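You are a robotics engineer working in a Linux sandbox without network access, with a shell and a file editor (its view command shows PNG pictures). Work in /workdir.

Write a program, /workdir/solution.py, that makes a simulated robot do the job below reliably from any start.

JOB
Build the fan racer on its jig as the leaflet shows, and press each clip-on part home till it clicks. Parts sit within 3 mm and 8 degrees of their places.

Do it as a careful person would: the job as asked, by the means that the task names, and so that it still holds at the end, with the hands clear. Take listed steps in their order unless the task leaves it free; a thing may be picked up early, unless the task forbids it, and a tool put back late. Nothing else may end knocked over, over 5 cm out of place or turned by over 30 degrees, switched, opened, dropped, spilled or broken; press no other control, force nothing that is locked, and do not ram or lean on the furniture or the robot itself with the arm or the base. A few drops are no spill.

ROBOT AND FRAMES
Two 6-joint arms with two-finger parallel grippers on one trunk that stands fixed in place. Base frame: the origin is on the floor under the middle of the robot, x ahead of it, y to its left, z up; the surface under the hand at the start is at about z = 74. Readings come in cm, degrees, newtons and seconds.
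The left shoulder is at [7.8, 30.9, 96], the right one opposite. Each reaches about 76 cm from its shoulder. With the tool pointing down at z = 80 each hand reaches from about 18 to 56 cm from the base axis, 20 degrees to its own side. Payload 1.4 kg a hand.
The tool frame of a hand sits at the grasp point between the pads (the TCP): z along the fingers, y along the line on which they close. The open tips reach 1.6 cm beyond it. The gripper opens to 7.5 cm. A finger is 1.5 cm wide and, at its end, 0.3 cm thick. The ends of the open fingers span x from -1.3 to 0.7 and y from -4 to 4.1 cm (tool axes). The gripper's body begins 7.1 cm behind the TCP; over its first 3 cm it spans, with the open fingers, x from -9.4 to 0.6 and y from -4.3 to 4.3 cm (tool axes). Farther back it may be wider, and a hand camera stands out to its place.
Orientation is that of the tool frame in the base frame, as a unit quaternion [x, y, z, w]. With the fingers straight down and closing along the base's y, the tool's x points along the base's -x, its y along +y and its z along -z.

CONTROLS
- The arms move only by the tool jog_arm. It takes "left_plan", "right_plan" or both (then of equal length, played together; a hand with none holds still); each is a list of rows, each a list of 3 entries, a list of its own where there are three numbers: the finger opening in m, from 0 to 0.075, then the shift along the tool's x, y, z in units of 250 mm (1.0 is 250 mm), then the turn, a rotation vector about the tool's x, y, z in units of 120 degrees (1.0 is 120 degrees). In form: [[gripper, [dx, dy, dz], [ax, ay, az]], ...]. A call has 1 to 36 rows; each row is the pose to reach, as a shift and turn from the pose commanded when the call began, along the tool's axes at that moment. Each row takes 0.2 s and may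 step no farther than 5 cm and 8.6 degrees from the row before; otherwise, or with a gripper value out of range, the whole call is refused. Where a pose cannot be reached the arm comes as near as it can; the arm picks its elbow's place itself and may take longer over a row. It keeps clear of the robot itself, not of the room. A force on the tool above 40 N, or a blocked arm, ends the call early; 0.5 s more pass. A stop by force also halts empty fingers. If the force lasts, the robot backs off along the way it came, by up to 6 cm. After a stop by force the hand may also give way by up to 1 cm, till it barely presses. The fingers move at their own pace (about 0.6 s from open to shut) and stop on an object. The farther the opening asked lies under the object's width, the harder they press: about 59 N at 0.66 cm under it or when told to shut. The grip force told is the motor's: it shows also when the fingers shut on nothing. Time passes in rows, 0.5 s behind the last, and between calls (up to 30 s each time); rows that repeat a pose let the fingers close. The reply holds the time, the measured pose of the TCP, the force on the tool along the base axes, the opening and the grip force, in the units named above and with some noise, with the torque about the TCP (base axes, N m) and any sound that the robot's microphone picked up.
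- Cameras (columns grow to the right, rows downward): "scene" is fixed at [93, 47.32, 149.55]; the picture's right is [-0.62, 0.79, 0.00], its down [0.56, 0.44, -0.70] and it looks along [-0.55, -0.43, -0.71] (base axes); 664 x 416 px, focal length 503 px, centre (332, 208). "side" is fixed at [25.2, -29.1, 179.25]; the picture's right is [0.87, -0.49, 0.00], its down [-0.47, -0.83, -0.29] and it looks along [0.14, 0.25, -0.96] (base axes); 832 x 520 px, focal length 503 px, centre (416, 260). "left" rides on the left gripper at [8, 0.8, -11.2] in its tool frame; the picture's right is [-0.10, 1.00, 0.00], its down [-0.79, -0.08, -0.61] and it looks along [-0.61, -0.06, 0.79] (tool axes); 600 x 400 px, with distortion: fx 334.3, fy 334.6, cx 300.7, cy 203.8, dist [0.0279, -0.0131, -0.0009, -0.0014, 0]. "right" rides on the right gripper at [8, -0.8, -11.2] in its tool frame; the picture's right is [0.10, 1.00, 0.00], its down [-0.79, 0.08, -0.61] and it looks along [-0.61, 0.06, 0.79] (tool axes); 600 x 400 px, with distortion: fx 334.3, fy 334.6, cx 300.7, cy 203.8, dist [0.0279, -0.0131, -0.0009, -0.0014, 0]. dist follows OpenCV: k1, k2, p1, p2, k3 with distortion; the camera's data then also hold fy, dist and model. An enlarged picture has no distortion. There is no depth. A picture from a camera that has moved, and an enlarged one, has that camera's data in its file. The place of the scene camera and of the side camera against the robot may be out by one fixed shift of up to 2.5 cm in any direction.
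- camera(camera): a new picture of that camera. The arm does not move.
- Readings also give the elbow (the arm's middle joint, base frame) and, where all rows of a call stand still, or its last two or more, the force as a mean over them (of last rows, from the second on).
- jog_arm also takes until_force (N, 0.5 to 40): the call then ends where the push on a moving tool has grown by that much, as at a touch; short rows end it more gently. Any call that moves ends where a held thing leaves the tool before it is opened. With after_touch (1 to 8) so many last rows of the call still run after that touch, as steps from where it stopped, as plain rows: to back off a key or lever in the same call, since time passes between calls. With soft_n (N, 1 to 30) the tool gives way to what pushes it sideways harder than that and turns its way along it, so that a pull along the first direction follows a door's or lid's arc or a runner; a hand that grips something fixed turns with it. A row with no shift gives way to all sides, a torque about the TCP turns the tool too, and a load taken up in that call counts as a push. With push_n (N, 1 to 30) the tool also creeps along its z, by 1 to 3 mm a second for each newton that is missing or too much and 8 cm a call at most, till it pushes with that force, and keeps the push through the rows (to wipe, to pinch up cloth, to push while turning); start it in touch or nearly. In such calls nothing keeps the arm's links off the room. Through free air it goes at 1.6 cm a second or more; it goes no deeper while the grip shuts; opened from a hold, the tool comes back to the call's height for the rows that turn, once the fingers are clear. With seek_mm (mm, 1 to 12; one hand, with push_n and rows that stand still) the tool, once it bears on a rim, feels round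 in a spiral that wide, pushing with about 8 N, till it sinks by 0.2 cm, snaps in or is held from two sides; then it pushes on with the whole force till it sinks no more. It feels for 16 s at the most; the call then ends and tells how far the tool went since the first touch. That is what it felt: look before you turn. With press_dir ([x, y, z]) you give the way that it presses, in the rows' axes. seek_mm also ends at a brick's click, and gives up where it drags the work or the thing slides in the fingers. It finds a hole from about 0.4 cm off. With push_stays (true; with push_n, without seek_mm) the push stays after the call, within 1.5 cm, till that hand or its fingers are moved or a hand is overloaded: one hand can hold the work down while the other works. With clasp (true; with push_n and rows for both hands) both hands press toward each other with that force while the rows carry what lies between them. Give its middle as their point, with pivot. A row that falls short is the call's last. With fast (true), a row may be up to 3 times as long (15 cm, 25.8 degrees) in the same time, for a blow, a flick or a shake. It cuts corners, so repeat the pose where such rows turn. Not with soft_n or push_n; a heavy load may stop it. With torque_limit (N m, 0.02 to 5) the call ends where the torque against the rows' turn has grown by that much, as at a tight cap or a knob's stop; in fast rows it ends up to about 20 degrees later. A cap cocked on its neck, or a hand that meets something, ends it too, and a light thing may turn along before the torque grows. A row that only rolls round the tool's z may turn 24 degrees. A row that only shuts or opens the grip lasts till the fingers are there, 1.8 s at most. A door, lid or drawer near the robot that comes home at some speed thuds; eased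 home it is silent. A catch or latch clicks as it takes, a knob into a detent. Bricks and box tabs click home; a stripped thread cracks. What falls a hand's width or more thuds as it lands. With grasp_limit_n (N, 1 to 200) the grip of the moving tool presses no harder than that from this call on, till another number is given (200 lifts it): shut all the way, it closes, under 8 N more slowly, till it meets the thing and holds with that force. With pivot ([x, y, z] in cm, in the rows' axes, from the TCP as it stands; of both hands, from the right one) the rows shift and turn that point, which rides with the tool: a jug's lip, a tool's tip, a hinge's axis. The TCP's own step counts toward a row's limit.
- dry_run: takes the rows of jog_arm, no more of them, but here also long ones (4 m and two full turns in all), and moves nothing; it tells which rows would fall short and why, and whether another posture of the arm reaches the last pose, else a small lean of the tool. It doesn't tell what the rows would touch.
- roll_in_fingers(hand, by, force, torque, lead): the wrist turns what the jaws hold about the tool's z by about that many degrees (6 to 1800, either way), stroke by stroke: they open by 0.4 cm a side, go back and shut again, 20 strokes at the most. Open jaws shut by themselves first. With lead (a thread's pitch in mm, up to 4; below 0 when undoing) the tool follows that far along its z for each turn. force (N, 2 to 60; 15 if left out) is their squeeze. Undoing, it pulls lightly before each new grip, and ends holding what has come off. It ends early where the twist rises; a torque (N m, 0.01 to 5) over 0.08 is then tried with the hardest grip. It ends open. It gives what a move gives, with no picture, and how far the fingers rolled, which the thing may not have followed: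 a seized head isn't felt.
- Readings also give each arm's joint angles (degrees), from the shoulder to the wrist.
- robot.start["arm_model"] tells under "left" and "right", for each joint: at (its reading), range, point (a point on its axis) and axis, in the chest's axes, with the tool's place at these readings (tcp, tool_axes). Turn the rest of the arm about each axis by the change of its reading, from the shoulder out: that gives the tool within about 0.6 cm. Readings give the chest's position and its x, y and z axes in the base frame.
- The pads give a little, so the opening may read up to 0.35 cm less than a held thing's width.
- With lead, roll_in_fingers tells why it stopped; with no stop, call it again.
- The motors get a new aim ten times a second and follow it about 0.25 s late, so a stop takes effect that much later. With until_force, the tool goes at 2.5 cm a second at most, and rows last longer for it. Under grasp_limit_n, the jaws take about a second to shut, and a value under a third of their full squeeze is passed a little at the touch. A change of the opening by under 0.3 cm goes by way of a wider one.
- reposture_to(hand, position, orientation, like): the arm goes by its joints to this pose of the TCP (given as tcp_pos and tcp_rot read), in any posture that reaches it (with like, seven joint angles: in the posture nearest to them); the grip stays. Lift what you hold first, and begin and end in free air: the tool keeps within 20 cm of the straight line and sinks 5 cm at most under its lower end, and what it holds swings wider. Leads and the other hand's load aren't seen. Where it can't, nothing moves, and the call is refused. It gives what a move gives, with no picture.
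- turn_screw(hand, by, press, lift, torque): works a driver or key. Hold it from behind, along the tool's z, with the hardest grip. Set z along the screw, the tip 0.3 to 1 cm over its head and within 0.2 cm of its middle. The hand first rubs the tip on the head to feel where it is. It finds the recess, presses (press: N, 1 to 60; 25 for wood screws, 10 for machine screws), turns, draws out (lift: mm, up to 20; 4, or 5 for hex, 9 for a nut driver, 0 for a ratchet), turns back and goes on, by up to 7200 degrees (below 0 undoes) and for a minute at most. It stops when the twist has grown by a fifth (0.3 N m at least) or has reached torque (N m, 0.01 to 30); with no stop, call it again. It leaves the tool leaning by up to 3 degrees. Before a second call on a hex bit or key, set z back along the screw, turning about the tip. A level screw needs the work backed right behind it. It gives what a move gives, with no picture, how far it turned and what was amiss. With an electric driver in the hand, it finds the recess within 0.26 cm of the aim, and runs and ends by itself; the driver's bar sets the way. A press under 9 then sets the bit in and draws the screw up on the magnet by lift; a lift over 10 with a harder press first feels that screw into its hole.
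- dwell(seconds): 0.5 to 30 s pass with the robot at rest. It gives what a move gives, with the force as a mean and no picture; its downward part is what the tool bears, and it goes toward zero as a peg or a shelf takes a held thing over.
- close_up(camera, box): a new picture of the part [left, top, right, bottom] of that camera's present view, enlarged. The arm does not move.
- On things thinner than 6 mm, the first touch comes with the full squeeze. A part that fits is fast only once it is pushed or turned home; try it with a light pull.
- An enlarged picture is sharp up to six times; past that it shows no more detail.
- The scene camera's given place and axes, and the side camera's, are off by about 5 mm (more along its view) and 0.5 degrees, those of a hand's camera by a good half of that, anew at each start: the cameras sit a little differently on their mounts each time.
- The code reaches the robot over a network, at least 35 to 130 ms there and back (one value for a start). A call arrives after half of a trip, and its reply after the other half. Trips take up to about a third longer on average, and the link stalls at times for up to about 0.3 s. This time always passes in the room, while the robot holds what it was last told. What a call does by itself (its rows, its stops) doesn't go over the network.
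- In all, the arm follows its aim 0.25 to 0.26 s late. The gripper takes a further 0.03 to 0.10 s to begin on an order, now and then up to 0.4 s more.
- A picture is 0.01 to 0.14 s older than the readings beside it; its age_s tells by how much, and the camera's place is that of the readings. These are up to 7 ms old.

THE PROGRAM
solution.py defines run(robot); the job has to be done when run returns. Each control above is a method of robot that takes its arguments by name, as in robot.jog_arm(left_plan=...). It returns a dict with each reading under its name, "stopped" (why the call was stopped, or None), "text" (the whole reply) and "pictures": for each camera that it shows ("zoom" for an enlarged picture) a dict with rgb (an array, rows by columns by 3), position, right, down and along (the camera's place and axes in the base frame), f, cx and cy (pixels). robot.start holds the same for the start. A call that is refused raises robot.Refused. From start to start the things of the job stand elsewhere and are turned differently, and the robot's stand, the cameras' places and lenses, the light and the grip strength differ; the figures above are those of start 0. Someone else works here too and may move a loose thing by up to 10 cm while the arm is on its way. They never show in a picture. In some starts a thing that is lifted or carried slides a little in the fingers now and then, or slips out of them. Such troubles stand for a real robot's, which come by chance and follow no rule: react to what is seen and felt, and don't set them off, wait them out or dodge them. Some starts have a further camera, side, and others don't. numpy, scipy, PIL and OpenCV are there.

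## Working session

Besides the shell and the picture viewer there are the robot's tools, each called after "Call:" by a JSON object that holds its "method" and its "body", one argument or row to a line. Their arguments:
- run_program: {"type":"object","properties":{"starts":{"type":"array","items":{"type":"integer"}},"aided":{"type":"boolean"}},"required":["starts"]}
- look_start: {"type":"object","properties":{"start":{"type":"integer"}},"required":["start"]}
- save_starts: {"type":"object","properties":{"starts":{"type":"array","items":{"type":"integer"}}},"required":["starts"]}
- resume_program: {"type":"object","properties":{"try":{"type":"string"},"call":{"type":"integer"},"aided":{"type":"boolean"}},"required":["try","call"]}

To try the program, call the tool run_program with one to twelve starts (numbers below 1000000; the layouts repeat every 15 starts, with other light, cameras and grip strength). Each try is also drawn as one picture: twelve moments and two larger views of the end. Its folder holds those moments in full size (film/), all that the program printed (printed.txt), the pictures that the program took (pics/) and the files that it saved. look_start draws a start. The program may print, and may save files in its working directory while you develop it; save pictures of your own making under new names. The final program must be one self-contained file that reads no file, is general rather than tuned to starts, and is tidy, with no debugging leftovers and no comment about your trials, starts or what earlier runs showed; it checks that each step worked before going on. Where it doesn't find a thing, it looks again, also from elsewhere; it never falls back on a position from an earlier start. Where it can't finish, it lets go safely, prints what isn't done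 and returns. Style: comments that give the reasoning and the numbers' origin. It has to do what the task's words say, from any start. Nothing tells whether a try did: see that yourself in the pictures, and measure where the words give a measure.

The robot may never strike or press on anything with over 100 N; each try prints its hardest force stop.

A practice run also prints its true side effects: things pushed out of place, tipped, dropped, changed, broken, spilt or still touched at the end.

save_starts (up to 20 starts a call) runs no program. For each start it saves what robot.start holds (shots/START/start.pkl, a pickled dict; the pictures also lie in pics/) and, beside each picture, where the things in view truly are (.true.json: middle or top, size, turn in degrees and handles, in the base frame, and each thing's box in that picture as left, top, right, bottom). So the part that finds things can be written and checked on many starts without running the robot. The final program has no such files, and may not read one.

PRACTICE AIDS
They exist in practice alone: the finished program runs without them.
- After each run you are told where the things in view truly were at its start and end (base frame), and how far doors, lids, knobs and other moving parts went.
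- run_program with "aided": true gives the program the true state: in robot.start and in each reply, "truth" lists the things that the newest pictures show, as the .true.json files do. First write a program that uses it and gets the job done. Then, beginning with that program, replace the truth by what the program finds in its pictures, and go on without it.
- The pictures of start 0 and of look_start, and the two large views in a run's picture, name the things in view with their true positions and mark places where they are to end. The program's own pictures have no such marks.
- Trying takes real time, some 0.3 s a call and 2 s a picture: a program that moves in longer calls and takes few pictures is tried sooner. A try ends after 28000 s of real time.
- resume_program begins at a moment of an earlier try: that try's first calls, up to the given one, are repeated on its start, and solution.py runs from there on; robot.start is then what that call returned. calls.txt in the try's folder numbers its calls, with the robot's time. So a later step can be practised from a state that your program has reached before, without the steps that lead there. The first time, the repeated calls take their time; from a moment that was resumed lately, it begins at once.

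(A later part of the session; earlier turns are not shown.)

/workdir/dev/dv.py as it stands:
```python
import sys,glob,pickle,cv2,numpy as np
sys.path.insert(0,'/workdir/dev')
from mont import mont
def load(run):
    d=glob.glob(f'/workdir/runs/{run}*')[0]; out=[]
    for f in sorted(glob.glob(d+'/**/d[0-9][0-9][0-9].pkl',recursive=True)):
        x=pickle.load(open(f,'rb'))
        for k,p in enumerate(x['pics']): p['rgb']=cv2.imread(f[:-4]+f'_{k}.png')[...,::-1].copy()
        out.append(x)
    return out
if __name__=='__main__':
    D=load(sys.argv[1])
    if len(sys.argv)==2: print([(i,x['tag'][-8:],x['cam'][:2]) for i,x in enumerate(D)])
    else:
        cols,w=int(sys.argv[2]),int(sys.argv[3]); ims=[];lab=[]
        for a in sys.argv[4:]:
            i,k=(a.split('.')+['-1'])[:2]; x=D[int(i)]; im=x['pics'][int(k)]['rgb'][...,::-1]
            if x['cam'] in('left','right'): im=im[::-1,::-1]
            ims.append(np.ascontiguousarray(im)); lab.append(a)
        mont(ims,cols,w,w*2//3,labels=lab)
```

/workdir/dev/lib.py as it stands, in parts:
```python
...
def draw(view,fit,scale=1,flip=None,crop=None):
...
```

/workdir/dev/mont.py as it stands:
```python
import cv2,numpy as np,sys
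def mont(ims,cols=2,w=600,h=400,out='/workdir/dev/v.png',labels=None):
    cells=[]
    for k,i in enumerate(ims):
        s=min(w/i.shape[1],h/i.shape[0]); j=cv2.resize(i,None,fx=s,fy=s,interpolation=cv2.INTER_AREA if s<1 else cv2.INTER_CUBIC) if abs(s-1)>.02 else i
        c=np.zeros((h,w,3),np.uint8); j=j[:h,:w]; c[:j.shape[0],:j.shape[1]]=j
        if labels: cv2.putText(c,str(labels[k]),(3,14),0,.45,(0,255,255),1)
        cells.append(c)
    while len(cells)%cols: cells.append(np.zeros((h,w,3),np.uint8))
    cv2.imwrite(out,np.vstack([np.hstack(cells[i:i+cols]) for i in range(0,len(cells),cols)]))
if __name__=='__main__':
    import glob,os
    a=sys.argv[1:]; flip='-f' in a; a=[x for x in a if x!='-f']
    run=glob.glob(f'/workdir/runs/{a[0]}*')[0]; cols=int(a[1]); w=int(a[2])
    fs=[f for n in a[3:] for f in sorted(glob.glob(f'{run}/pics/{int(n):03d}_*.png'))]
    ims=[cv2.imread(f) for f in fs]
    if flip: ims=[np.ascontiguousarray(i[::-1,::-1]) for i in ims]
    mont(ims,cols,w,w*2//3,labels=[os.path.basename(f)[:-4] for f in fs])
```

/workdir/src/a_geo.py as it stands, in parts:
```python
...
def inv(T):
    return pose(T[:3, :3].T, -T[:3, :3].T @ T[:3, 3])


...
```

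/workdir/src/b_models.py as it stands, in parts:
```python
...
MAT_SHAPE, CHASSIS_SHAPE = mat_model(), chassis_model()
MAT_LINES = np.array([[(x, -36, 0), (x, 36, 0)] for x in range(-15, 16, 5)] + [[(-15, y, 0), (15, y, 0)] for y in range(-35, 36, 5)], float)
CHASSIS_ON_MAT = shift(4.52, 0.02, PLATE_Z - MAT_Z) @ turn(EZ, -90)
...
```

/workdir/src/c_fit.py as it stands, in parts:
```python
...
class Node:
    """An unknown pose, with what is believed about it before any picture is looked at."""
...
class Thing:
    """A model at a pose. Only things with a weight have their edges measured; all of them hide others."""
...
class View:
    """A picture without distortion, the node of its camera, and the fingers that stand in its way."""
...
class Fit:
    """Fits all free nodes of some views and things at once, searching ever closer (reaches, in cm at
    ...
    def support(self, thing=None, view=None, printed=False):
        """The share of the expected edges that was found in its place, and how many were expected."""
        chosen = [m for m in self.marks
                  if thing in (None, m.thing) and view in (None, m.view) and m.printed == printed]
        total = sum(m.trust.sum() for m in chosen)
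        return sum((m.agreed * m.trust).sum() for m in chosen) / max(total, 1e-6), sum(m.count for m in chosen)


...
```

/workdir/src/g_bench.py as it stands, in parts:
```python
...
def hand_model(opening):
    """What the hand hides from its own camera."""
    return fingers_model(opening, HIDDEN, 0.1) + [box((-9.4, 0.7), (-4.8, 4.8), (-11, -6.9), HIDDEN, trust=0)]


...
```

Call:
{"method": "run_program", "body": {
  "starts": [0,1,3,4,5,6,7,8,10,11,13,14],
  "aided": true
}}

```text
start 0: the program ran to its end; ended at 194 s after 148 calls; force stops 0; side effects: none; picture: runs/019_start0/film.png
truly, at the start (base frame, cm): racer wheel set middle [35.4, 36.5, 76.6], turned 177.0 degrees; racer wheel set middle [43.2, 37.4, 76.6], turned 122.0 degrees; racer battery middle [46.4, 15.6, 76.0], turned -143.0 degrees; racer motor middle [60.5, -30.8, 76.6], turned -180.0 degrees; axle keeper middle [39.1, 5.2, 75.9], turned -171.0 degrees; axle keeper middle [36.0, 27.9, 75.9], turned 4.0 degrees; bumper middle [63.0, 11.9, 76.2], turned 43.0 degrees; marker lamp middle [47.9, 0.7, 76.1], turned 125.0 degrees; marker lamp middle [46.2, 20.2, 76.1], turned -173.0 degrees; battery strap middle [35.7, 17.7, 76.3], turned -119.0 degrees; power jumper middle [49.7, 4.2, 76.2], turned -106.0 degrees; motor pylon middle [69.1, -25.8, 76.0], turned 158.0 degrees; motor clamp middle [49.6, -37.7, 76.1], turned 34.0 degrees; pink propeller middle [51.2, -30.0, 76.7], turned -90.0 degrees; fan guard middle [50.0, -22.0, 79.4], turned -90.0 degrees; tail fin middle [40.3, -45.3, 74.5], turned 179.0 degrees
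truly, at the end (base frame, cm): racer wheel set middle [35.4, 36.5, 76.6], turned 177.0 degrees; racer wheel set middle [43.2, 37.4, 76.6], turned 122.0 degrees; racer battery middle [46.4, 15.6, 76.0], turned -143.0 degrees; racer motor middle [60.5, -30.8, 76.6], turned -180.0 degrees; axle keeper middle [39.1, 5.2, 75.9], turned -171.0 degrees; axle keeper middle [36.0, 27.9, 75.9], turned 4.0 degrees; bumper middle [63.0, 11.9, 76.2], turned 43.0 degrees; marker lamp middle [47.9, 0.7, 76.1], turned 125.0 degrees; marker lamp middle [46.2, 20.2, 76.1], turned -173.0 degrees; battery strap middle [35.7, 17.7, 76.3], turned -119.0 degrees; power jumper middle [49.7, 4.2, 76.2], turned -106.0 degrees; motor pylon middle [69.1, -25.8, 76.0], turned 158.0 degrees; motor clamp middle [49.6, -37.7, 76.1], turned 34.0 degrees; pink propeller middle [51.2, -30.0, 76.7], turned -90.0 degrees; fan guard middle [50.0, -22.0, 79.4], turned -90.0 degrees; tail fin middle [40.3, -45.3, 74.5], turned 179.0 degrees
cal left 0.55 [1.   0.93 0.22] [-0.11  0.05  0.53  1.83  1.71  1.37]
cal right 0.51 [1.65 1.79 0.11] [-0.46  0.5  -0.05  4.47 -1.03 -0.64]
survey .................. 83.3
close ................................ 194.0

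start 1: the program ran to its end; ended at 150 s after 92 calls; force stops 0; side effects: none; picture: runs/019_start1/film.png
truly, at the start (base frame, cm): racer wheel set middle [37.9, 36.6, 75.9], turned 161.0 degrees; racer wheel set middle [34.7, 22.1, 77.1], turned 153.0 degrees; racer battery middle [32.4, -26.0, 76.0], turned 73.0 degrees; racer motor middle [55.5, -35.8, 76.6], turned -180.0 degrees; axle keeper middle [57.1, 3.3, 75.9], turned -67.0 degrees; axle keeper middle [28.4, 13.3, 75.5], turned -147.0 degrees; bumper middle [42.7, 1.5, 76.2], turned 173.0 degrees; marker lamp middle [59.3, 26.4, 76.1], turned 23.0 degrees; marker lamp middle [32.7, -9.3, 76.1], turned -40.0 degrees; battery strap middle [34.8, -31.9, 76.3], turned 61.0 degrees; power jumper middle [59.9, -21.5, 76.2], turned 170.0 degrees; motor pylon middle [45.2, -44.0, 76.6], turned 49.0 degrees; motor clamp middle [51.2, -21.5, 76.7], turned -121.0 degrees; pink propeller middle [46.2, -35.0, 76.7], turned -90.0 degrees; fan guard middle [45.0, -27.0, 79.4], turned -90.0 degrees; tail fin middle [44.1, -16.7, 78.9], turned 106.0 degrees
truly, at the end (base frame, cm): racer wheel set middle [37.9, 36.6, 75.9], turned 161.0 degrees; racer wheel set middle [34.7, 22.1, 77.1], turned 153.0 degrees; racer battery middle [32.4, -26.0, 76.0], turned 73.0 degrees; racer motor middle [55.5, -35.8, 76.6], turned -180.0 degrees; axle keeper middle [57.1, 3.3, 75.9], turned -67.0 degrees; axle keeper middle [28.4, 13.3, 75.5], turned -147.0 degrees; bumper middle [42.7, 1.5, 76.2], turned 173.0 degrees; marker lamp middle [59.3, 26.4, 76.1], turned 23.0 degrees; marker lamp middle [32.7, -9.3, 76.1], turned -40.0 degrees; battery strap middle [34.8, -31.9, 76.3], turned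 61.0 degrees; power jumper middle [59.9, -21.5, 76.2], turned 170.0 degrees; motor pylon middle [45.2, -44.0, 76.6], turned 49.0 degrees; motor clamp middle [51.2, -21.5, 76.7], turned -121.0 degrees; pink propeller middle [46.2, -35.0, 76.7], turned -90.0 degrees; fan guard middle [45.0, -27.0, 79.4], turned -90.0 degrees; tail fin middle [44.1, -16.7, 78.9], turned 106.0 degrees
cal left 0.5 [1.75 0.79 0.05] [ 0.45 -0.55  1.42  3.09  1.02  1.19]
cal right 0.56 [ 0.1   1.45 -0.07] [ 0.41 -0.17 -0.16 -0.35 -1.74  1.66]
survey ................. 97.9
no view clamp [ 51.72 -19.98  76.69]
t,dis) for dist in (19,23)),key=lambda r:r[0])
                ~~~~~~~~~~~~~^^^^^^^^^^^^^^^^^^^
  File "solution.py", line 1361, in viewpoint
    costs += dislike(-SIGHT_LINES[:, :3, 2]) + norm(arm.flex.angles(tools) - arm.angles, axis=1) / 80
             ~~~~~~~^^^^^^^^^^^^^^^^^^^^^^^^
  File "solution.py", line 1666, in <lambda>
    dis=(lambda d: 8*np.abs(d[:,2]-.85)) if not k else (lambda d: 8*np.abs(d[:,2]-.72)+12*np.maximum(d@seen[0]-.65,0))
                                                                                                       ~~~~^^^
IndexError: list index out of range

start 3: the program ran to its end; ended at 214 s after 150 calls; force stops 0; side effects: none; picture: runs/019_start3/film.png
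truly, at the start (base frame, cm): racer wheel set middle [41.0, 39.3, 76.6], turned 176.0 degrees; racer wheel set middle [50.6, 15.8, 77.1], turned -167.0 degrees; racer battery middle [40.2, -0.4, 76.0], turned -173.0 degrees; racer motor middle [65.5, -30.8, 76.6], turned -180.0 degrees; axle keeper middle [43.4, 29.1, 75.9], turned -5.0 degrees; axle keeper middle [51.8, 1.4, 75.9], turned 11.0 degrees; bumper middle [55.7, 38.5, 75.5], turned 90.0 degrees; marker lamp middle [38.0, 31.1, 74.9], turned -95.0 degrees; marker lamp middle [66.1, 35.1, 76.1], turned -70.0 degrees; battery strap middle [40.3, -7.6, 75.8], turned 77.0 degrees; power jumper middle [69.9, 2.3, 76.2], turned 150.0 degrees; motor pylon middle [60.5, -16.7, 77.2], turned 5.0 degrees; motor clamp middle [38.8, -19.6, 76.1], turned 102.0 degrees; pink propeller middle [56.2, -30.0, 76.7], turned -90.0 degrees; fan guard middle [55.0, -22.0, 79.4], turned -90.0 degrees; tail fin middle [46.1, -12.1, 78.9], turned -11.0 degrees
truly, at the end (base frame, cm): racer wheel set middle [41.0, 39.3, 76.6], turned 176.0 degrees; racer wheel set middle [50.6, 15.8, 77.1], turned -167.0 degrees; racer battery middle [40.2, -0.4, 76.0], turned -173.0 degrees; racer motor middle [65.5, -30.8, 76.6], turned -180.0 degrees; axle keeper middle [43.4, 29.1, 75.9], turned -5.0 degrees; axle keeper middle [51.8, 1.4, 75.9], turned 11.0 degrees; bumper middle [55.7, 38.5, 75.5], turned 90.0 degrees; marker lamp middle [38.0, 31.1, 74.9], turned -95.0 degrees; marker lamp middle [66.1, 35.1, 76.1], turned -70.0 degrees; battery strap middle [40.3, -7.6, 75.8], turned 77.0 degrees; power jumper middle [69.9, 2.3, 76.2], turned 150.0 degrees; motor pylon middle [60.5, -16.7, 77.2], turned 5.0 degrees; motor clamp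 middle [38.8, -19.6, 76.1], turned 102.0 degrees; pink propeller middle [56.2, -30.0, 76.7], turned -90.0 degrees; fan guard middle [55.0, -22.0, 79.4], turned -90.0 degrees; tail fin middle [46.1, -12.1, 78.9], turned -11.0 degrees
cal left 0.55 [ 1.08  1.45 -0.29] [ 0.22 -0.58  0.02 -0.41 -1.64  2.11]
cal right 0.6 [0.96 0.8  0.04] [ 0.07  0.34 -0.32 -0.11  0.23 -1.9 ]
survey .................. 101.6
close ................................ 214.2

start 4: the program ran to its end; ended at 233 s after 149 calls; force stops 0; side effects: none; picture: runs/019_start4/film.png
truly, at the start (base frame, cm): racer wheel set middle [43.9, 26.7, 76.6], turned 30.0 degrees; racer wheel set middle [57.7, 16.1, 77.1], turned -128.0 degrees; racer battery middle [37.0, -11.7, 76.0], turned -65.0 degrees; racer motor middle [55.5, -40.8, 76.6], turned -180.0 degrees; axle keeper middle [31.4, -11.7, 75.9], turned -159.0 degrees; axle keeper middle [39.5, 11.4, 75.9], turned 167.0 degrees; bumper middle [39.2, -1.0, 76.2], turned 96.0 degrees; marker lamp middle [55.7, 3.3, 76.1], turned -154.0 degrees; marker lamp middle [56.6, 29.3, 74.9], turned 19.0 degrees; battery strap middle [41.3, 5.3, 76.3], turned 29.0 degrees; power jumper middle [35.5, -49.8, 74.7], turned 152.0 degrees; motor pylon middle [59.1, -18.0, 77.2], turned -156.0 degrees; motor clamp middle [32.6, -26.9, 76.7], turned -57.0 degrees; pink propeller middle [46.2, -40.0, 76.7], turned -90.0 degrees; fan guard middle [45.0, -32.0, 79.4], turned -90.0 degrees; tail fin middle [32.8, -42.2, 78.9], turned -44.0 degrees
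truly, at the end (base frame, cm): racer wheel set middle [43.9, 26.7, 76.6], turned 30.0 degrees; racer wheel set middle [57.7, 16.1, 77.1], turned -128.0 degrees; racer battery middle [37.0, -11.7, 76.0], turned -65.0 degrees; racer motor middle [55.5, -40.8, 76.6], turned -180.0 degrees; axle keeper middle [31.4, -11.7, 75.9], turned -159.0 degrees; axle keeper middle [39.5, 11.4, 75.9], turned 167.0 degrees; bumper middle [39.2, -1.0, 76.2], turned 96.0 degrees; marker lamp middle [55.7, 3.3, 76.1], turned -154.0 degrees; marker lamp middle [56.6, 29.3, 74.9], turned 19.0 degrees; battery strap middle [41.3, 5.3, 76.3], turned 29.0 degrees; power jumper middle [30.9, -58.3, 74.7], turned 111.0 degrees; motor pylon middle [59.1, -18.0, 77.2], turned -156.0 degrees; motor clamp middle [32.6, -26.9, 76.7], turned -57.0 degrees; pink propeller middle [46.2, -40.0, 76.7], turned -90.0 degrees; fan guard middle [45.0, -32.0, 79.4], turned -90.0 degrees; tail fin middle [32.8, -42.2, 78.9], turned -44.0 degrees
cal left 0.59 [ 0.69 -0.54 -0.3 ] [-0.33  0.06 -0.15 -1.56  1.43 -0.38]
cal right 0.6 [ 1.43 -0.43 -0.09] [-0.74  0.23 -0.22  0.27  1.46 -0.05]
survey .................. 118.7
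close ................................ 233.1

start 5: the program ran to its end; ended at 202 s after 149 calls; force stops 0; side effects: none; picture: runs/019_start5/film.png
truly, at the start (base frame, cm): racer wheel set middle [44.9, 8.7, 77.1], turned 37.0 degrees; racer wheel set middle [52.7, 41.1, 77.1], turned -98.0 degrees; racer battery middle [48.1, 20.0, 76.0], turned 106.0 degrees; racer motor middle [60.5, -25.8, 76.6], turned -180.0 degrees; axle keeper middle [32.8, 22.1, 75.3], turned 76.0 degrees; axle keeper middle [33.8, 15.7, 75.6], turned -138.0 degrees; bumper middle [37.3, 43.8, 75.6], turned 106.0 degrees; marker lamp middle [59.7, 14.9, 76.1], turned -97.0 degrees; marker lamp middle [48.6, -1.2, 76.1], turned -36.0 degrees; battery strap middle [44.6, -26.3, 76.3], turned 32.0 degrees; power jumper middle [63.1, -6.3, 76.2], turned -126.0 degrees; motor pylon middle [41.6, -16.9, 77.2], turned 132.0 degrees; motor clamp middle [37.5, -4.4, 76.7], turned -58.0 degrees; pink propeller middle [51.2, -25.0, 76.7], turned -90.0 degrees; fan guard middle [50.0, -17.0, 79.4], turned -90.0 degrees; tail fin middle [67.8, -21.8, 77.7], turned -140.0 degrees
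truly, at the end (base frame, cm): racer wheel set middle [44.9, 8.7, 77.1], turned 37.0 degrees; racer wheel set middle [52.7, 41.1, 77.1], turned -98.0 degrees; racer battery middle [48.1, 20.0, 76.0], turned 106.0 degrees; racer motor middle [60.5, -25.8, 76.6], turned -180.0 degrees; axle keeper middle [32.8, 22.1, 75.3], turned 76.0 degrees; axle keeper middle [33.8, 15.7, 75.6], turned -138.0 degrees; bumper middle [37.3, 43.8, 75.6], turned 106.0 degrees; marker lamp middle [59.7, 14.9, 76.1], turned -97.0 degrees; marker lamp middle [48.6, -1.2, 76.1], turned -36.0 degrees; battery strap middle [44.6, -26.3, 76.3], turned 32.0 degrees; power jumper middle [63.1, -6.3, 76.2], turned -126.0 degrees; motor pylon middle [41.6, -16.9, 77.2], turned 132.0 degrees; motor clamp middle [37.5, -4.4, 76.7], turned -58.0 degrees; pink propeller middle [51.2, -25.0, 76.7], turned -90.0 degrees; fan guard middle [50.0, -17.0, 79.4], turned -90.0 degrees; tail fin middle [67.8, -21.8, 77.7], turned -140.0 degrees
cal left 0.58 [-1.53  2.1  -0.17] [ 0.69 -1.11  0.89 -0.7  -1.54 -0.73]
cal right 0.53 [-0.71  2.14  0.04] [ 0.72  0.21  0.05  2.   -1.31 -1.06]
survey .................. 87.8
close ................................ 202.0

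start 6: the program ran to its end; ended at 182 s after 149 calls; force stops 0; side effects: none; picture: runs/019_start6/film.png
truly, at the start (base frame, cm): racer wheel set middle [35.6, 30.3, 75.9], turned 82.0 degrees; racer wheel set middle [37.9, 21.9, 77.1], turned 10.0 degrees; racer battery middle [28.5, -8.1, 75.7], turned 117.0 degrees; racer motor middle [55.5, -40.8, 76.6], turned -180.0 degrees; axle keeper middle [46.0, 8.9, 75.9], turned 112.0 degrees; axle keeper middle [44.4, 27.7, 75.6], turned -129.0 degrees; bumper middle [28.8, 17.2, 76.0], turned -95.0 degrees; marker lamp middle [30.9, -21.2, 76.1], turned -133.0 degrees; marker lamp middle [60.5, -9.3, 76.1], turned -23.0 degrees; battery strap middle [59.2, -24.2, 76.3], turned 77.0 degrees; power jumper middle [30.1, -41.0, 76.2], turned 152.0 degrees; motor pylon middle [29.6, -33.9, 77.2], turned -149.0 degrees; motor clamp middle [43.4, -11.1, 76.7], turned 176.0 degrees; pink propeller middle [46.2, -40.0, 76.7], turned -90.0 degrees; fan guard middle [45.0, -32.0, 79.4], turned -90.0 degrees; tail fin middle [37.5, -9.0, 78.9], turned 133.0 degrees
truly, at the end (base frame, cm): racer wheel set middle [35.6, 30.3, 75.9], turned 82.0 degrees; racer wheel set middle [37.9, 21.9, 77.1], turned 10.0 degrees; racer battery middle [28.5, -8.1, 75.7], turned 117.0 degrees; racer motor middle [55.5, -40.8, 76.6], turned -180.0 degrees; axle keeper middle [46.0, 8.9, 75.9], turned 112.0 degrees; axle keeper middle [44.4, 27.7, 75.6], turned -129.0 degrees; bumper middle [28.8, 17.2, 76.0], turned -95.0 degrees; marker lamp middle [37.6, -27.9, 76.1], turned -132.0 degrees; marker lamp middle [60.5, -9.3, 76.1], turned -23.0 degrees; battery strap middle [59.2, -24.2, 76.3], turned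 77.0 degrees; power jumper middle [30.1, -41.0, 76.2], turned 152.0 degrees; motor pylon middle [29.6, -33.9, 77.2], turned -149.0 degrees; motor clamp middle [43.4, -11.1, 76.7], turned 176.0 degrees; pink propeller middle [46.2, -40.0, 76.7], turned -90.0 degrees; fan guard middle [45.0, -32.0, 79.4], turned -90.0 degrees; tail fin middle [37.5, -9.0, 78.9], turned 133.0 degrees
cal left 0.51 [-0.22  0.67 -0.32] [-0.19 -0.2   0.01 -0.36  0.93  0.35]
cal right 0.61 [-0.38  0.73 -0.23] [ 0.11 -0.38 -0.01 -0.51  0.06  0.29]
survey .................. 74.3
close ................................ 182.1

start 7: the program ran to its end; ended at 205 s after 149 calls; force stops 0; side effects: none; picture: runs/019_start7/film.png
truly, at the start (base frame, cm): racer wheel set middle [50.2, 38.8, 76.6], turned 149.0 degrees; racer wheel set middle [65.0, 35.3, 76.6], turned 83.0 degrees; racer battery middle [36.6, 18.3, 76.0], turned 96.0 degrees; racer motor middle [60.5, -30.8, 76.6], turned -180.0 degrees; axle keeper middle [41.5, 15.4, 75.9], turned -117.0 degrees; axle keeper middle [50.9, 30.0, 75.9], turned -141.0 degrees; bumper middle [43.5, 29.1, 76.2], turned -146.0 degrees; marker lamp middle [57.5, 15.5, 76.1], turned 9.0 degrees; marker lamp middle [63.6, 26.6, 76.1], turned -70.0 degrees; battery strap middle [36.3, -1.1, 76.3], turned -67.0 degrees; power jumper middle [42.0, -39.2, 74.7], turned 164.0 degrees; motor pylon middle [48.3, 7.5, 77.2], turned 154.0 degrees; motor clamp middle [33.4, -33.3, 76.1], turned -104.0 degrees; pink propeller middle [51.2, -30.0, 76.7], turned -90.0 degrees; fan guard middle [50.0, -22.0, 79.4], turned -90.0 degrees; tail fin middle [48.0, -1.8, 78.9], turned -74.0 degrees
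truly, at the end (base frame, cm): racer wheel set middle [50.2, 38.8, 76.6], turned 149.0 degrees; racer wheel set middle [65.0, 35.3, 76.6], turned 83.0 degrees; racer battery middle [36.6, 18.3, 76.0], turned 96.0 degrees; racer motor middle [60.5, -30.8, 76.6], turned -180.0 degrees; axle keeper middle [41.5, 15.4, 75.9], turned -117.0 degrees; axle keeper middle [50.9, 30.0, 75.9], turned -141.0 degrees; bumper middle [43.5, 29.1, 76.2], turned -146.0 degrees; marker lamp middle [57.5, 15.5, 76.1], turned 9.0 degrees; marker lamp middle [63.6, 26.6, 76.1], turned -70.0 degrees; battery strap middle [36.3, -1.1, 76.3], turned -67.0 degrees; power jumper middle [42.0, -39.2, 74.7], turned 164.0 degrees; motor pylon middle [48.3, 7.5, 77.2], turned 154.0 degrees; motor clamp middle [33.4, -33.3, 76.1], turned -104.0 degrees; pink propeller middle [51.2, -30.0, 76.7], turned -90.0 degrees; fan guard middle [50.0, -22.0, 79.4], turned -90.0 degrees; tail fin middle [48.0, -1.8, 78.9], turned -74.0 degrees
cal left 0.52 [-1.15 -0.08 -0.09] [ 0.07 -0.22  0.6  -1.26  0.93 -1.51]
cal right 0.54 [-1.12  0.91 -0.02] [-1.06  0.21  0.06 -0.21  1.2   2.78]
survey .................. 92.8
close ................................ 204.5

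start 8: the program ran to its end; ended at 193 s after 147 calls; force stops 0; side effects: none; picture: runs/019_start8/film.png
truly, at the start (base frame, cm): racer wheel set middle [30.9, 32.5, 76.6], turned 95.0 degrees; racer wheel set middle [57.9, 10.5, 77.1], turned 110.0 degrees; racer battery middle [42.5, 9.1, 76.0], turned -21.0 degrees; racer motor middle [55.5, -30.8, 76.6], turned -180.0 degrees; axle keeper middle [39.2, 38.7, 75.4], turned -34.0 degrees; axle keeper middle [32.7, 14.5, 75.9], turned -39.0 degrees; bumper middle [47.3, 38.3, 75.5], turned -90.0 degrees; marker lamp middle [58.5, 17.3, 76.1], turned -177.0 degrees; marker lamp middle [40.1, 26.7, 76.1], turned 170.0 degrees; battery strap middle [35.1, -22.1, 76.3], turned -152.0 degrees; power jumper middle [41.4, -6.6, 76.2], turned 37.0 degrees; motor pylon middle [33.3, -36.0, 77.2], turned 36.0 degrees; motor clamp middle [40.2, -16.7, 76.7], turned 141.0 degrees; pink propeller middle [46.2, -30.0, 76.7], turned -90.0 degrees; fan guard middle [45.0, -22.0, 79.4], turned -90.0 degrees; tail fin middle [32.4, -9.9, 78.9], turned 49.0 degrees
truly, at the end (base frame, cm): racer wheel set middle [30.9, 32.5, 76.6], turned 95.0 degrees; racer wheel set middle [57.9, 10.5, 77.1], turned 110.0 degrees; racer battery middle [42.5, 9.1, 76.0], turned -21.0 degrees; racer motor middle [55.5, -30.8, 76.6], turned -180.0 degrees; axle keeper middle [39.2, 38.7, 75.4], turned -34.0 degrees; axle keeper middle [32.7, 14.5, 75.9], turned -39.0 degrees; bumper middle [47.3, 38.3, 75.5], turned -90.0 degrees; marker lamp middle [58.5, 17.3, 76.1], turned -177.0 degrees; marker lamp middle [40.1, 26.7, 76.1], turned 170.0 degrees; battery strap middle [35.1, -22.1, 76.3], turned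 -152.0 degrees; power jumper middle [41.4, -6.6, 76.2], turned 37.0 degrees; motor pylon middle [33.3, -36.0, 77.2], turned 36.0 degrees; motor clamp middle [40.2, -16.7, 76.7], turned 141.0 degrees; pink propeller middle [46.2, -30.0, 76.7], turned -90.0 degrees; fan guard middle [45.0, -22.0, 79.4], turned -90.0 degrees; tail fin middle [32.4, -9.9, 78.9], turned 49.0 degrees
cal left 0.57 [-1.87 -0.57 -0.15] [ 0.24 -1.43  1.45 -0.38 -1.93 -3.33]
cal right 0.54 [-1.64 -0.95  0.26] [ 0.53 -0.62  0.52  0.75 -1.37 -1.87]
survey ................. 87.0
close ................................ 192.8

start 10: the program ran to its end; ended at 136 s after 81 calls; force stops 0; side effects: none; picture: runs/019_start10/film.png
truly, at the start (base frame, cm): racer wheel set middle [57.9, 39.3, 77.1], turned -171.0 degrees; racer wheel set middle [46.0, 44.9, 76.5], turned -151.0 degrees; racer battery middle [58.1, -13.7, 76.0], turned -100.0 degrees; racer motor middle [60.5, -25.8, 76.6], turned -180.0 degrees; axle keeper middle [44.6, 29.9, 75.9], turned 157.0 degrees; axle keeper middle [36.9, 2.7, 75.9], turned 153.0 degrees; bumper middle [52.2, 41.2, 76.2], turned 10.0 degrees; marker lamp middle [36.2, 15.5, 76.1], turned 112.0 degrees; marker lamp middle [64.2, 1.1, 76.1], turned 42.0 degrees; battery strap middle [32.3, 36.9, 74.8], turned -177.0 degrees; power jumper middle [32.9, -17.6, 74.7], turned -27.0 degrees; motor pylon middle [36.2, -10.9, 77.2], turned 32.0 degrees; motor clamp middle [64.8, 8.2, 76.7], turned 106.0 degrees; pink propeller middle [51.2, -25.0, 76.7], turned -90.0 degrees; fan guard middle [50.0, -17.0, 79.4], turned -90.0 degrees; tail fin middle [46.4, -33.8, 77.7], turned 162.0 degrees
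truly, at the end (base frame, cm): racer wheel set middle [57.9, 39.3, 77.1], turned -171.0 degrees; racer wheel set middle [46.0, 44.9, 76.5], turned -151.0 degrees; racer battery middle [58.1, -13.7, 76.0], turned -100.0 degrees; racer motor middle [60.5, -25.8, 76.6], turned -180.0 degrees; axle keeper middle [44.6, 29.9, 75.9], turned 157.0 degrees; axle keeper middle [36.9, 2.7, 75.9], turned 153.0 degrees; bumper middle [52.2, 41.2, 76.2], turned 10.0 degrees; marker lamp middle [36.2, 15.5, 76.1], turned 112.0 degrees; marker lamp middle [64.2, 1.1, 76.1], turned 42.0 degrees; battery strap middle [32.3, 36.9, 74.8], turned -177.0 degrees; power jumper middle [32.9, -17.6, 74.7], turned -27.0 degrees; motor pylon middle [36.2, -10.9, 77.2], turned 32.0 degrees; motor clamp middle [64.8, 8.2, 76.7], turned 106.0 degrees; pink propeller middle [51.2, -25.0, 76.7], turned -90.0 degrees; fan guard middle [50.0, -17.0, 79.4], turned -90.0 degrees; tail fin middle [46.4, -33.8, 77.7], turned 162.0 degrees
cal left 0.61 [-1.21 -1.17 -0.32] [ 0.29  0.87 -0.98 -0.55  0.1  -0.6 ]
cal right 0.57 [-1.71 -0.71 -0.1 ] [ 0.67 -0.5  -0.03 -0.6  -2.37 -1.29]
survey ................. 98.8
no view battery [ 57.12 -14.68  76.04]
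t,dis) for dist in (19,23)),key=lambda r:r[0])
                ~~~~~~~~~~~~~^^^^^^^^^^^^^^^^^^^
  File "solution.py", line 1361, in viewpoint
    costs += dislike(-SIGHT_LINES[:, :3, 2]) + norm(arm.flex.angles(tools) - arm.angles, axis=1) / 80
             ~~~~~~~^^^^^^^^^^^^^^^^^^^^^^^^
  File "solution.py", line 1666, in <lambda>
    dis=(lambda d: 8*np.abs(d[:,2]-.85)) if not k else (lambda d: 8*np.abs(d[:,2]-.72)+12*np.maximum(d@seen[0]-.65,0))
                                                                                                       ~~~~^^^
IndexError: list index out of range

start 11: the program ran to its end; ended at 234 s after 149 calls; force stops 0; side effects: none; picture: runs/019_start11/film.png
truly, at the start (base frame, cm): racer wheel set middle [69.2, 26.7, 76.6], turned 134.0 degrees; racer wheel set middle [49.8, 10.8, 77.1], turned 173.0 degrees; racer battery middle [46.9, 26.0, 76.0], turned 90.0 degrees; racer motor middle [65.5, -40.8, 76.6], turned -180.0 degrees; axle keeper middle [70.1, 7.0, 75.9], turned 174.0 degrees; axle keeper middle [40.9, 10.9, 75.9], turned 81.0 degrees; bumper middle [56.3, 25.9, 76.2], turned -128.0 degrees; marker lamp middle [54.1, -8.7, 76.1], turned 165.0 degrees; marker lamp middle [66.5, 8.1, 76.1], turned -79.0 degrees; battery strap middle [43.3, -11.9, 76.3], turned 176.0 degrees; power jumper middle [43.9, 0.4, 76.2], turned 3.0 degrees; motor pylon middle [40.9, -44.9, 77.2], turned 141.0 degrees; motor clamp middle [39.4, -21.9, 76.1], turned 51.0 degrees; pink propeller middle [56.2, -40.0, 76.7], turned -90.0 degrees; fan guard middle [55.0, -32.0, 79.4], turned -90.0 degrees; tail fin middle [49.0, -6.6, 78.9], turned 100.0 degrees
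truly, at the end (base frame, cm): racer wheel set middle [76.1, 35.0, 75.9], turned 87.0 degrees; racer wheel set middle [49.8, 10.8, 77.1], turned 173.0 degrees; racer battery middle [46.9, 26.0, 76.0], turned 90.0 degrees; racer motor middle [65.5, -40.8, 76.6], turned -180.0 degrees; axle keeper middle [70.1, 7.0, 75.9], turned 174.0 degrees; axle keeper middle [40.9, 10.9, 75.9], turned 81.0 degrees; bumper middle [56.3, 25.9, 76.2], turned -128.0 degrees; marker lamp middle [54.1, -8.7, 76.1], turned 165.0 degrees; marker lamp middle [66.5, 8.1, 76.1], turned -79.0 degrees; battery strap middle [43.3, -11.9, 76.3], turned 175.0 degrees; power jumper middle [43.9, 0.4, 76.2], turned 3.0 degrees; motor pylon middle [40.9, -44.9, 77.2], turned 141.0 degrees; motor clamp middle [39.4, -21.9, 76.1], turned 51.0 degrees; pink propeller middle [56.2, -40.0, 76.7], turned -90.0 degrees; fan guard middle [55.0, -32.0, 79.4], turned -90.0 degrees; tail fin middle [49.0, -6.6, 78.9], turned 100.0 degrees
cal left 0.52 [0.77 0.38 0.  ] [ 0.5  -0.46  0.91 -0.03 -0.82 -1.62]
cal right 0.58 [-0.09  1.04 -0.14] [-0.03  0.41 -0.54 -0.96 -1.94  0.85]
survey .................. 107.1
close ................................ 233.7

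start 13: the program ran to its end; ended at 210 s after 148 calls; force stops 0; side effects: none; picture: runs/019_start13/film.png
truly, at the start (base frame, cm): racer wheel set middle [49.9, 27.7, 77.1], turned -123.0 degrees; racer wheel set middle [61.7, 26.6, 76.6], turned 89.0 degrees; racer battery middle [44.9, 20.5, 76.0], turned -46.0 degrees; racer motor middle [55.5, -35.8, 76.6], turned -180.0 degrees; axle keeper middle [36.1, 29.3, 75.9], turned 179.0 degrees; axle keeper middle [57.1, 5.8, 75.9], turned 28.0 degrees; bumper middle [27.6, 27.0, 75.0], turned 13.0 degrees; marker lamp middle [63.3, 19.9, 74.9], turned -179.0 degrees; marker lamp middle [43.0, 27.2, 76.1], turned 113.0 degrees; battery strap middle [43.6, 5.1, 76.3], turned 149.0 degrees; power jumper middle [31.3, 14.7, 76.2], turned -29.0 degrees; motor pylon middle [65.2, -29.1, 75.8], turned -78.0 degrees; motor clamp middle [35.1, -40.7, 76.7], turned -84.0 degrees; pink propeller middle [46.2, -35.0, 76.7], turned -90.0 degrees; fan guard middle [45.0, -27.0, 79.4], turned -90.0 degrees; tail fin middle [39.0, -21.6, 78.9], turned -115.0 degrees
truly, at the end (base frame, cm): racer wheel set middle [49.9, 27.7, 77.1], turned -123.0 degrees; racer wheel set middle [61.7, 26.6, 76.6], turned 89.0 degrees; racer battery middle [44.9, 20.5, 76.0], turned -46.0 degrees; racer motor middle [55.5, -35.8, 76.6], turned -180.0 degrees; axle keeper middle [36.1, 29.3, 75.9], turned 179.0 degrees; axle keeper middle [57.1, 5.8, 75.9], turned 28.0 degrees; bumper middle [27.6, 27.0, 75.0], turned 13.0 degrees; marker lamp middle [63.3, 19.9, 74.9], turned -179.0 degrees; marker lamp middle [43.0, 27.2, 76.1], turned 113.0 degrees; battery strap middle [43.6, 5.1, 76.3], turned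 149.0 degrees; power jumper middle [31.3, 14.7, 76.2], turned -29.0 degrees; motor pylon middle [65.2, -29.1, 75.8], turned -78.0 degrees; motor clamp middle [35.1, -40.7, 76.7], turned -84.0 degrees; pink propeller middle [46.2, -35.0, 76.7], turned -90.0 degrees; fan guard middle [45.0, -27.0, 79.4], turned -90.0 degrees; tail fin middle [39.0, -21.6, 78.9], turned -115.0 degrees
cal left 0.45 [ 1.07  1.38 -0.05] [ 0.33 -0.66  0.39 -0.16  2.    0.68]
cal right 0.55 [ 4.94  2.33 -0.1 ] [-0.86  0.1   1.25  6.84  1.95 -5.36]
survey .................. 96.3
close ................................ 209.7

start 14: the program ran to its end; ended at 220 s after 148 calls; force stops 0; side effects: none; picture: runs/019_start14/film.png
truly, at the start (base frame, cm): racer wheel set middle [41.7, 30.4, 77.1], turned 77.0 degrees; racer wheel set middle [62.1, 14.4, 77.1], turned -72.0 degrees; racer battery middle [39.7, 8.7, 76.0], turned 17.0 degrees; racer motor middle [60.5, -35.8, 76.6], turned -180.0 degrees; axle keeper middle [48.9, 29.3, 75.9], turned -44.0 degrees; axle keeper middle [33.4, -2.6, 75.4], turned -177.0 degrees; bumper middle [56.8, 34.6, 75.0], turned -64.0 degrees; marker lamp middle [65.8, 4.8, 76.1], turned 20.0 degrees; marker lamp middle [63.6, -4.2, 76.1], turned 4.0 degrees; battery strap middle [47.7, -1.8, 76.3], turned 160.0 degrees; power jumper middle [41.4, 18.1, 76.2], turned 120.0 degrees; motor pylon middle [64.4, -44.3, 76.5], turned 65.0 degrees; motor clamp middle [37.9, -35.7, 76.7], turned -21.0 degrees; pink propeller middle [51.2, -35.0, 76.7], turned -90.0 degrees; fan guard middle [50.0, -27.0, 79.4], turned -90.0 degrees; tail fin middle [40.2, -41.6, 78.9], turned -1.0 degrees
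truly, at the end (base frame, cm): racer wheel set middle [41.7, 30.4, 77.1], turned 77.0 degrees; racer wheel set middle [62.1, 14.4, 77.1], turned -72.0 degrees; racer battery middle [39.7, 8.7, 76.0], turned 17.0 degrees; racer motor middle [60.5, -35.8, 76.6], turned -180.0 degrees; axle keeper middle [48.9, 29.3, 75.9], turned -44.0 degrees; axle keeper middle [33.4, -2.6, 75.4], turned -177.0 degrees; bumper middle [56.8, 34.6, 75.0], turned -64.0 degrees; marker lamp middle [65.8, 4.8, 76.1], turned 20.0 degrees; marker lamp middle [63.6, -4.2, 76.1], turned 4.0 degrees; battery strap middle [47.7, -1.8, 76.3], turned 160.0 degrees; power jumper middle [41.4, 18.1, 76.2], turned 120.0 degrees; motor pylon middle [64.4, -44.3, 76.5], turned 65.0 degrees; motor clamp middle [37.9, -35.7, 76.7], turned -21.0 degrees; pink propeller middle [51.2, -35.0, 76.7], turned -90.0 degrees; fan guard middle [50.0, -27.0, 79.4], turned -90.0 degrees; tail fin middle [40.2, -41.6, 78.9], turned -1.0 degrees
cal left 0.59 [ 1.54  0.11 -0.06] [ 0.84  0.59  0.29  2.98  1.33 -1.9 ]
cal right 0.58 [ 1.39  1.17 -0.  ] [-0.57  0.06  0.77  1.37  0.85  0.83]
survey .................. 103.2
close ................................ 220.2
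```

```bash
cd /workdir
find runs/019_start13 -maxdepth 2 | head -20; cat > dev/sv.py <<'E'
def data(s):
    d=pickle.load(open(glob.glob(f'/workdir/runs/019_start{s}/**/data.pkl',recursive=True)[0],'rb')); d['s']=s
    d['fixed']=[Thing(MAT_SHAPE,d['mat'],lines=MAT_LINES),Thing(CHASSIS_SHAPE,d['mat']@CHASSIS_ON_MAT)]; d['D']=d['mat']@inv(d['true']); return d
def views_of(r,free=False):
    eye=Node(r['eye'],spread=r['spread']) if free else Node(r['eye'])
    return [View(p,eye,r['tint'],(hand_model(r['width']),inv(r['mount']))) for p in r['pics']]
STARTS=(0,1,3,4,5,6,7,8,10,11,13,14)
E
cat > dev/t22.py <<'E'
exec(open('dev/lib.py').read()); exec(open('dev/sv.py').read())
for s in STARTS:
    d=data(s); o=[]
    for r in d['survey']:
        v=views_of(r,True)[0]; f=Fit([v],d['fixed'],(.12,)); o.append('%s%.1f/%.1f/%.1f'%(r['side'][0],f.support(printed=True)[0],f.support(d['fixed'][0])[0],f.support(d['fixed'][1])[0]))
    print(s,*o)
d=data(13); ims=[]
for r in d['survey'][-9:]:
    v=views_of(r,True)[0]; ims.append(draw(v,Fit([v],d['fixed'],(.12,))))
mont(ims,3,600,400)
E
python3 dev/t22.py
```

```text
runs/019_start13
runs/019_start13/film
runs/019_start13/film/01_14s.png
runs/019_start13/film/09_157s.png
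runs/019_start13/film/06_99s.png
runs/019_start13/film/04_65s.png
runs/019_start13/film/00_0s.png
runs/019_start13/film/11_210s.png
runs/019_start13/film/10_192s.png
runs/019_start13/film/05_77s.png
runs/019_start13/film/07_112s.png
runs/019_start13/film/03_47s.png
runs/019_start13/film/02_34s.png
runs/019_start13/film/08_137s.png
runs/019_start13/calls.txt
runs/019_start13/solution.py
runs/019_start13/data.pkl
runs/019_start13/printed.txt
runs/019_start13/pics
runs/019_start13/pics/106_zoom.png
0 l0.7/0.5/0.0 l0.7/0.5/0.0 l0.6/0.8/0.0 l0.7/0.7/0.5 l0.8/0.7/0.5 l0.7/0.7/0.6 l0.7/0.8/0.3 l0.7/0.6/0.3 l0.8/0.9/0.5 l0.7/0.8/0.4 r0.4/0.5/0.0 r0.5/0.5/0.0 r0.5/0.4/0.0 r0.5/0.5/0.2 r0.5/0.5/0.1 r0.3/0.4/0.1 r0.5/0.5/0.3 r0.5/0.4/0.3
1 l0.6/0.8/0.0 l0.7/0.7/0.0 l0.7/0.7/0.0 l0.7/0.8/0.7 l0.7/0.7/0.4 l0.8/0.6/0.6 l0.7/0.7/0.6 l0.8/0.6/0.6 r0.4/0.8/0.0 r0.8/0.8/0.0 r0.7/0.8/0.0 r0.7/0.8/0.0 r0.7/0.9/0.7 r0.6/0.7/0.3 r0.8/0.9/0.6 r0.8/0.8/0.5 r0.7/0.8/0.7
3 l0.7/0.6/0.0 l0.6/0.7/0.4 l0.8/0.7/0.4 l0.8/0.7/0.5 l0.8/0.8/0.5 l0.9/0.7/0.6 l0.8/0.8/0.6 l0.8/0.7/0.7 l0.7/0.9/0.7 r0.6/0.8/0.0 r0.8/1.0/0.0 r0.8/0.8/0.0 r0.7/0.7/0.0 r0.7/0.7/0.5 r0.8/0.7/0.5 r0.8/0.6/0.7 r0.7/0.7/0.5 r0.8/0.7/0.6
4 l0.6/0.7/0.2 l0.7/0.7/0.0 l0.8/0.7/0.0 l0.8/0.8/0.6 l0.8/0.7/0.6 l0.8/0.7/0.5 l0.8/0.7/0.5 r0.7/0.9/0.0 r0.8/0.8/0.0 r0.7/0.9/0.0 r0.7/0.8/0.4 r0.8/0.8/0.0 r0.8/0.7/0.6 r0.8/0.9/0.6 r0.7/0.8/0.5 r0.7/0.7/0.5 r0.8/0.8/0.6 r0.7/0.6/0.7
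5 l0.7/0.6/0.0 l0.8/0.8/0.6 l0.9/0.7/0.0 l0.7/0.7/0.0 l0.8/0.7/0.6 l0.8/0.7/0.6 l0.7/0.9/0.6 l0.8/0.9/0.5 l0.7/0.7/0.6 r0.6/0.8/0.0 r0.5/1.0/0.0 r0.7/0.8/0.2 r0.7/0.7/0.0 r0.7/0.8/0.5 r0.4/0.7/0.4 r0.8/0.9/0.7 r0.7/1.0/0.6 r0.7/0.9/0.5
6 l0.7/0.8/0.0 l0.7/0.6/0.0 l0.6/0.6/0.0 l0.7/0.7/0.5 l0.7/0.8/0.4 l0.7/0.7/0.5 l0.5/0.7/0.3 r0.4/0.7/0.0 r0.4/0.9/0.0 r0.6/0.7/0.0 r0.7/0.7/0.0 r0.8/0.8/0.5 r0.7/0.9/0.4 r0.7/0.7/0.0 r0.7/0.8/0.5 r0.9/0.8/0.5 r0.6/0.7/0.6 r0.7/0.6/0.6
7 l0.7/0.7/0.0 l0.5/0.5/0.4 l0.7/0.6/0.0 l0.7/0.6/0.6 l0.7/0.7/0.6 l0.7/0.6/0.6 l0.6/0.7/0.4 l0.7/0.8/0.5 r0.5/0.9/0.0 r0.6/0.9/0.0 r0.8/0.8/0.0 r0.8/0.8/0.0 r0.8/0.9/0.5 r0.7/0.8/0.3 r0.8/0.8/0.6 r0.8/0.9/0.5 r0.7/0.9/0.5 r0.8/0.7/0.6
8 l0.5/0.7/0.0 l0.7/0.6/0.0 l0.8/0.6/0.0 l0.6/0.8/0.0 l0.7/0.8/0.5 l0.7/0.7/0.4 l0.6/0.8/0.3 l0.7/0.7/0.5 l0.7/0.9/0.3 r0.4/0.8/0.0 r0.6/0.8/0.0 r0.7/0.8/0.0 r0.6/0.9/0.0 r0.7/0.8/0.0 r0.8/0.8/0.6 r0.7/0.9/0.5 r0.8/0.8/0.6
10 l0.8/0.6/0.0 l0.8/0.5/0.0 l0.8/0.7/0.5 l0.7/0.7/0.0 l0.8/0.6/0.0 l0.9/0.8/0.5 l0.9/0.7/0.6 l0.7/0.8/0.4 r0.5/0.8/0.0 r0.7/0.9/0.0 r0.8/0.8/0.0 r0.7/0.9/0.3 r0.6/0.8/0.3 r0.7/0.8/0.4 r0.8/0.7/0.6 r0.8/0.6/0.6 r0.7/0.8/0.5
11 l0.7/0.5/0.0 l0.5/0.5/0.4 l0.6/0.7/0.5 l0.7/0.8/0.0 l0.7/0.7/0.5 l0.7/0.6/0.4 l0.7/0.6/0.5 r0.5/0.8/0.0 r0.5/0.8/0.0 r0.8/0.8/0.0 r0.8/0.7/0.4 r0.7/0.7/0.0 r0.8/0.9/0.1 r0.8/1.0/0.5 r0.8/0.7/0.6 r0.9/0.9/0.5 r0.8/0.8/0.6 r0.6/0.7/0.4
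13 l0.3/0.6/0.0 l0.6/0.5/0.4 l0.7/0.6/0.6 l0.8/0.9/0.6 l0.8/0.8/0.6 l0.8/0.7/0.7 l0.8/0.9/0.5 r0.5/0.9/0.0 r0.6/0.6/0.0 r0.6/0.8/0.3 r0.8/0.9/0.0 r0.9/0.9/0.5 r0.7/0.8/0.0 r0.8/0.9/0.3 r0.8/0.9/0.4 r0.7/0.6/0.6 r0.7/0.6/0.6 r0.8/0.7/0.7
14 l0.4/0.7/0.1 l0.7/0.8/0.0 l0.6/0.6/0.0 l0.8/0.7/0.0 l0.8/0.7/0.6 l0.8/0.6/0.7 l0.7/0.7/0.4 l0.7/0.8/0.6 r0.4/0.8/0.0 r0.4/0.5/0.0 r0.7/0.7/0.0 r0.8/0.8/0.0 r0.8/0.7/0.0 r0.7/0.8/0.2 r0.9/0.9/0.6 r0.8/0.9/0.5 r0.8/0.7/0.6 r0.7/0.7/0.7
```

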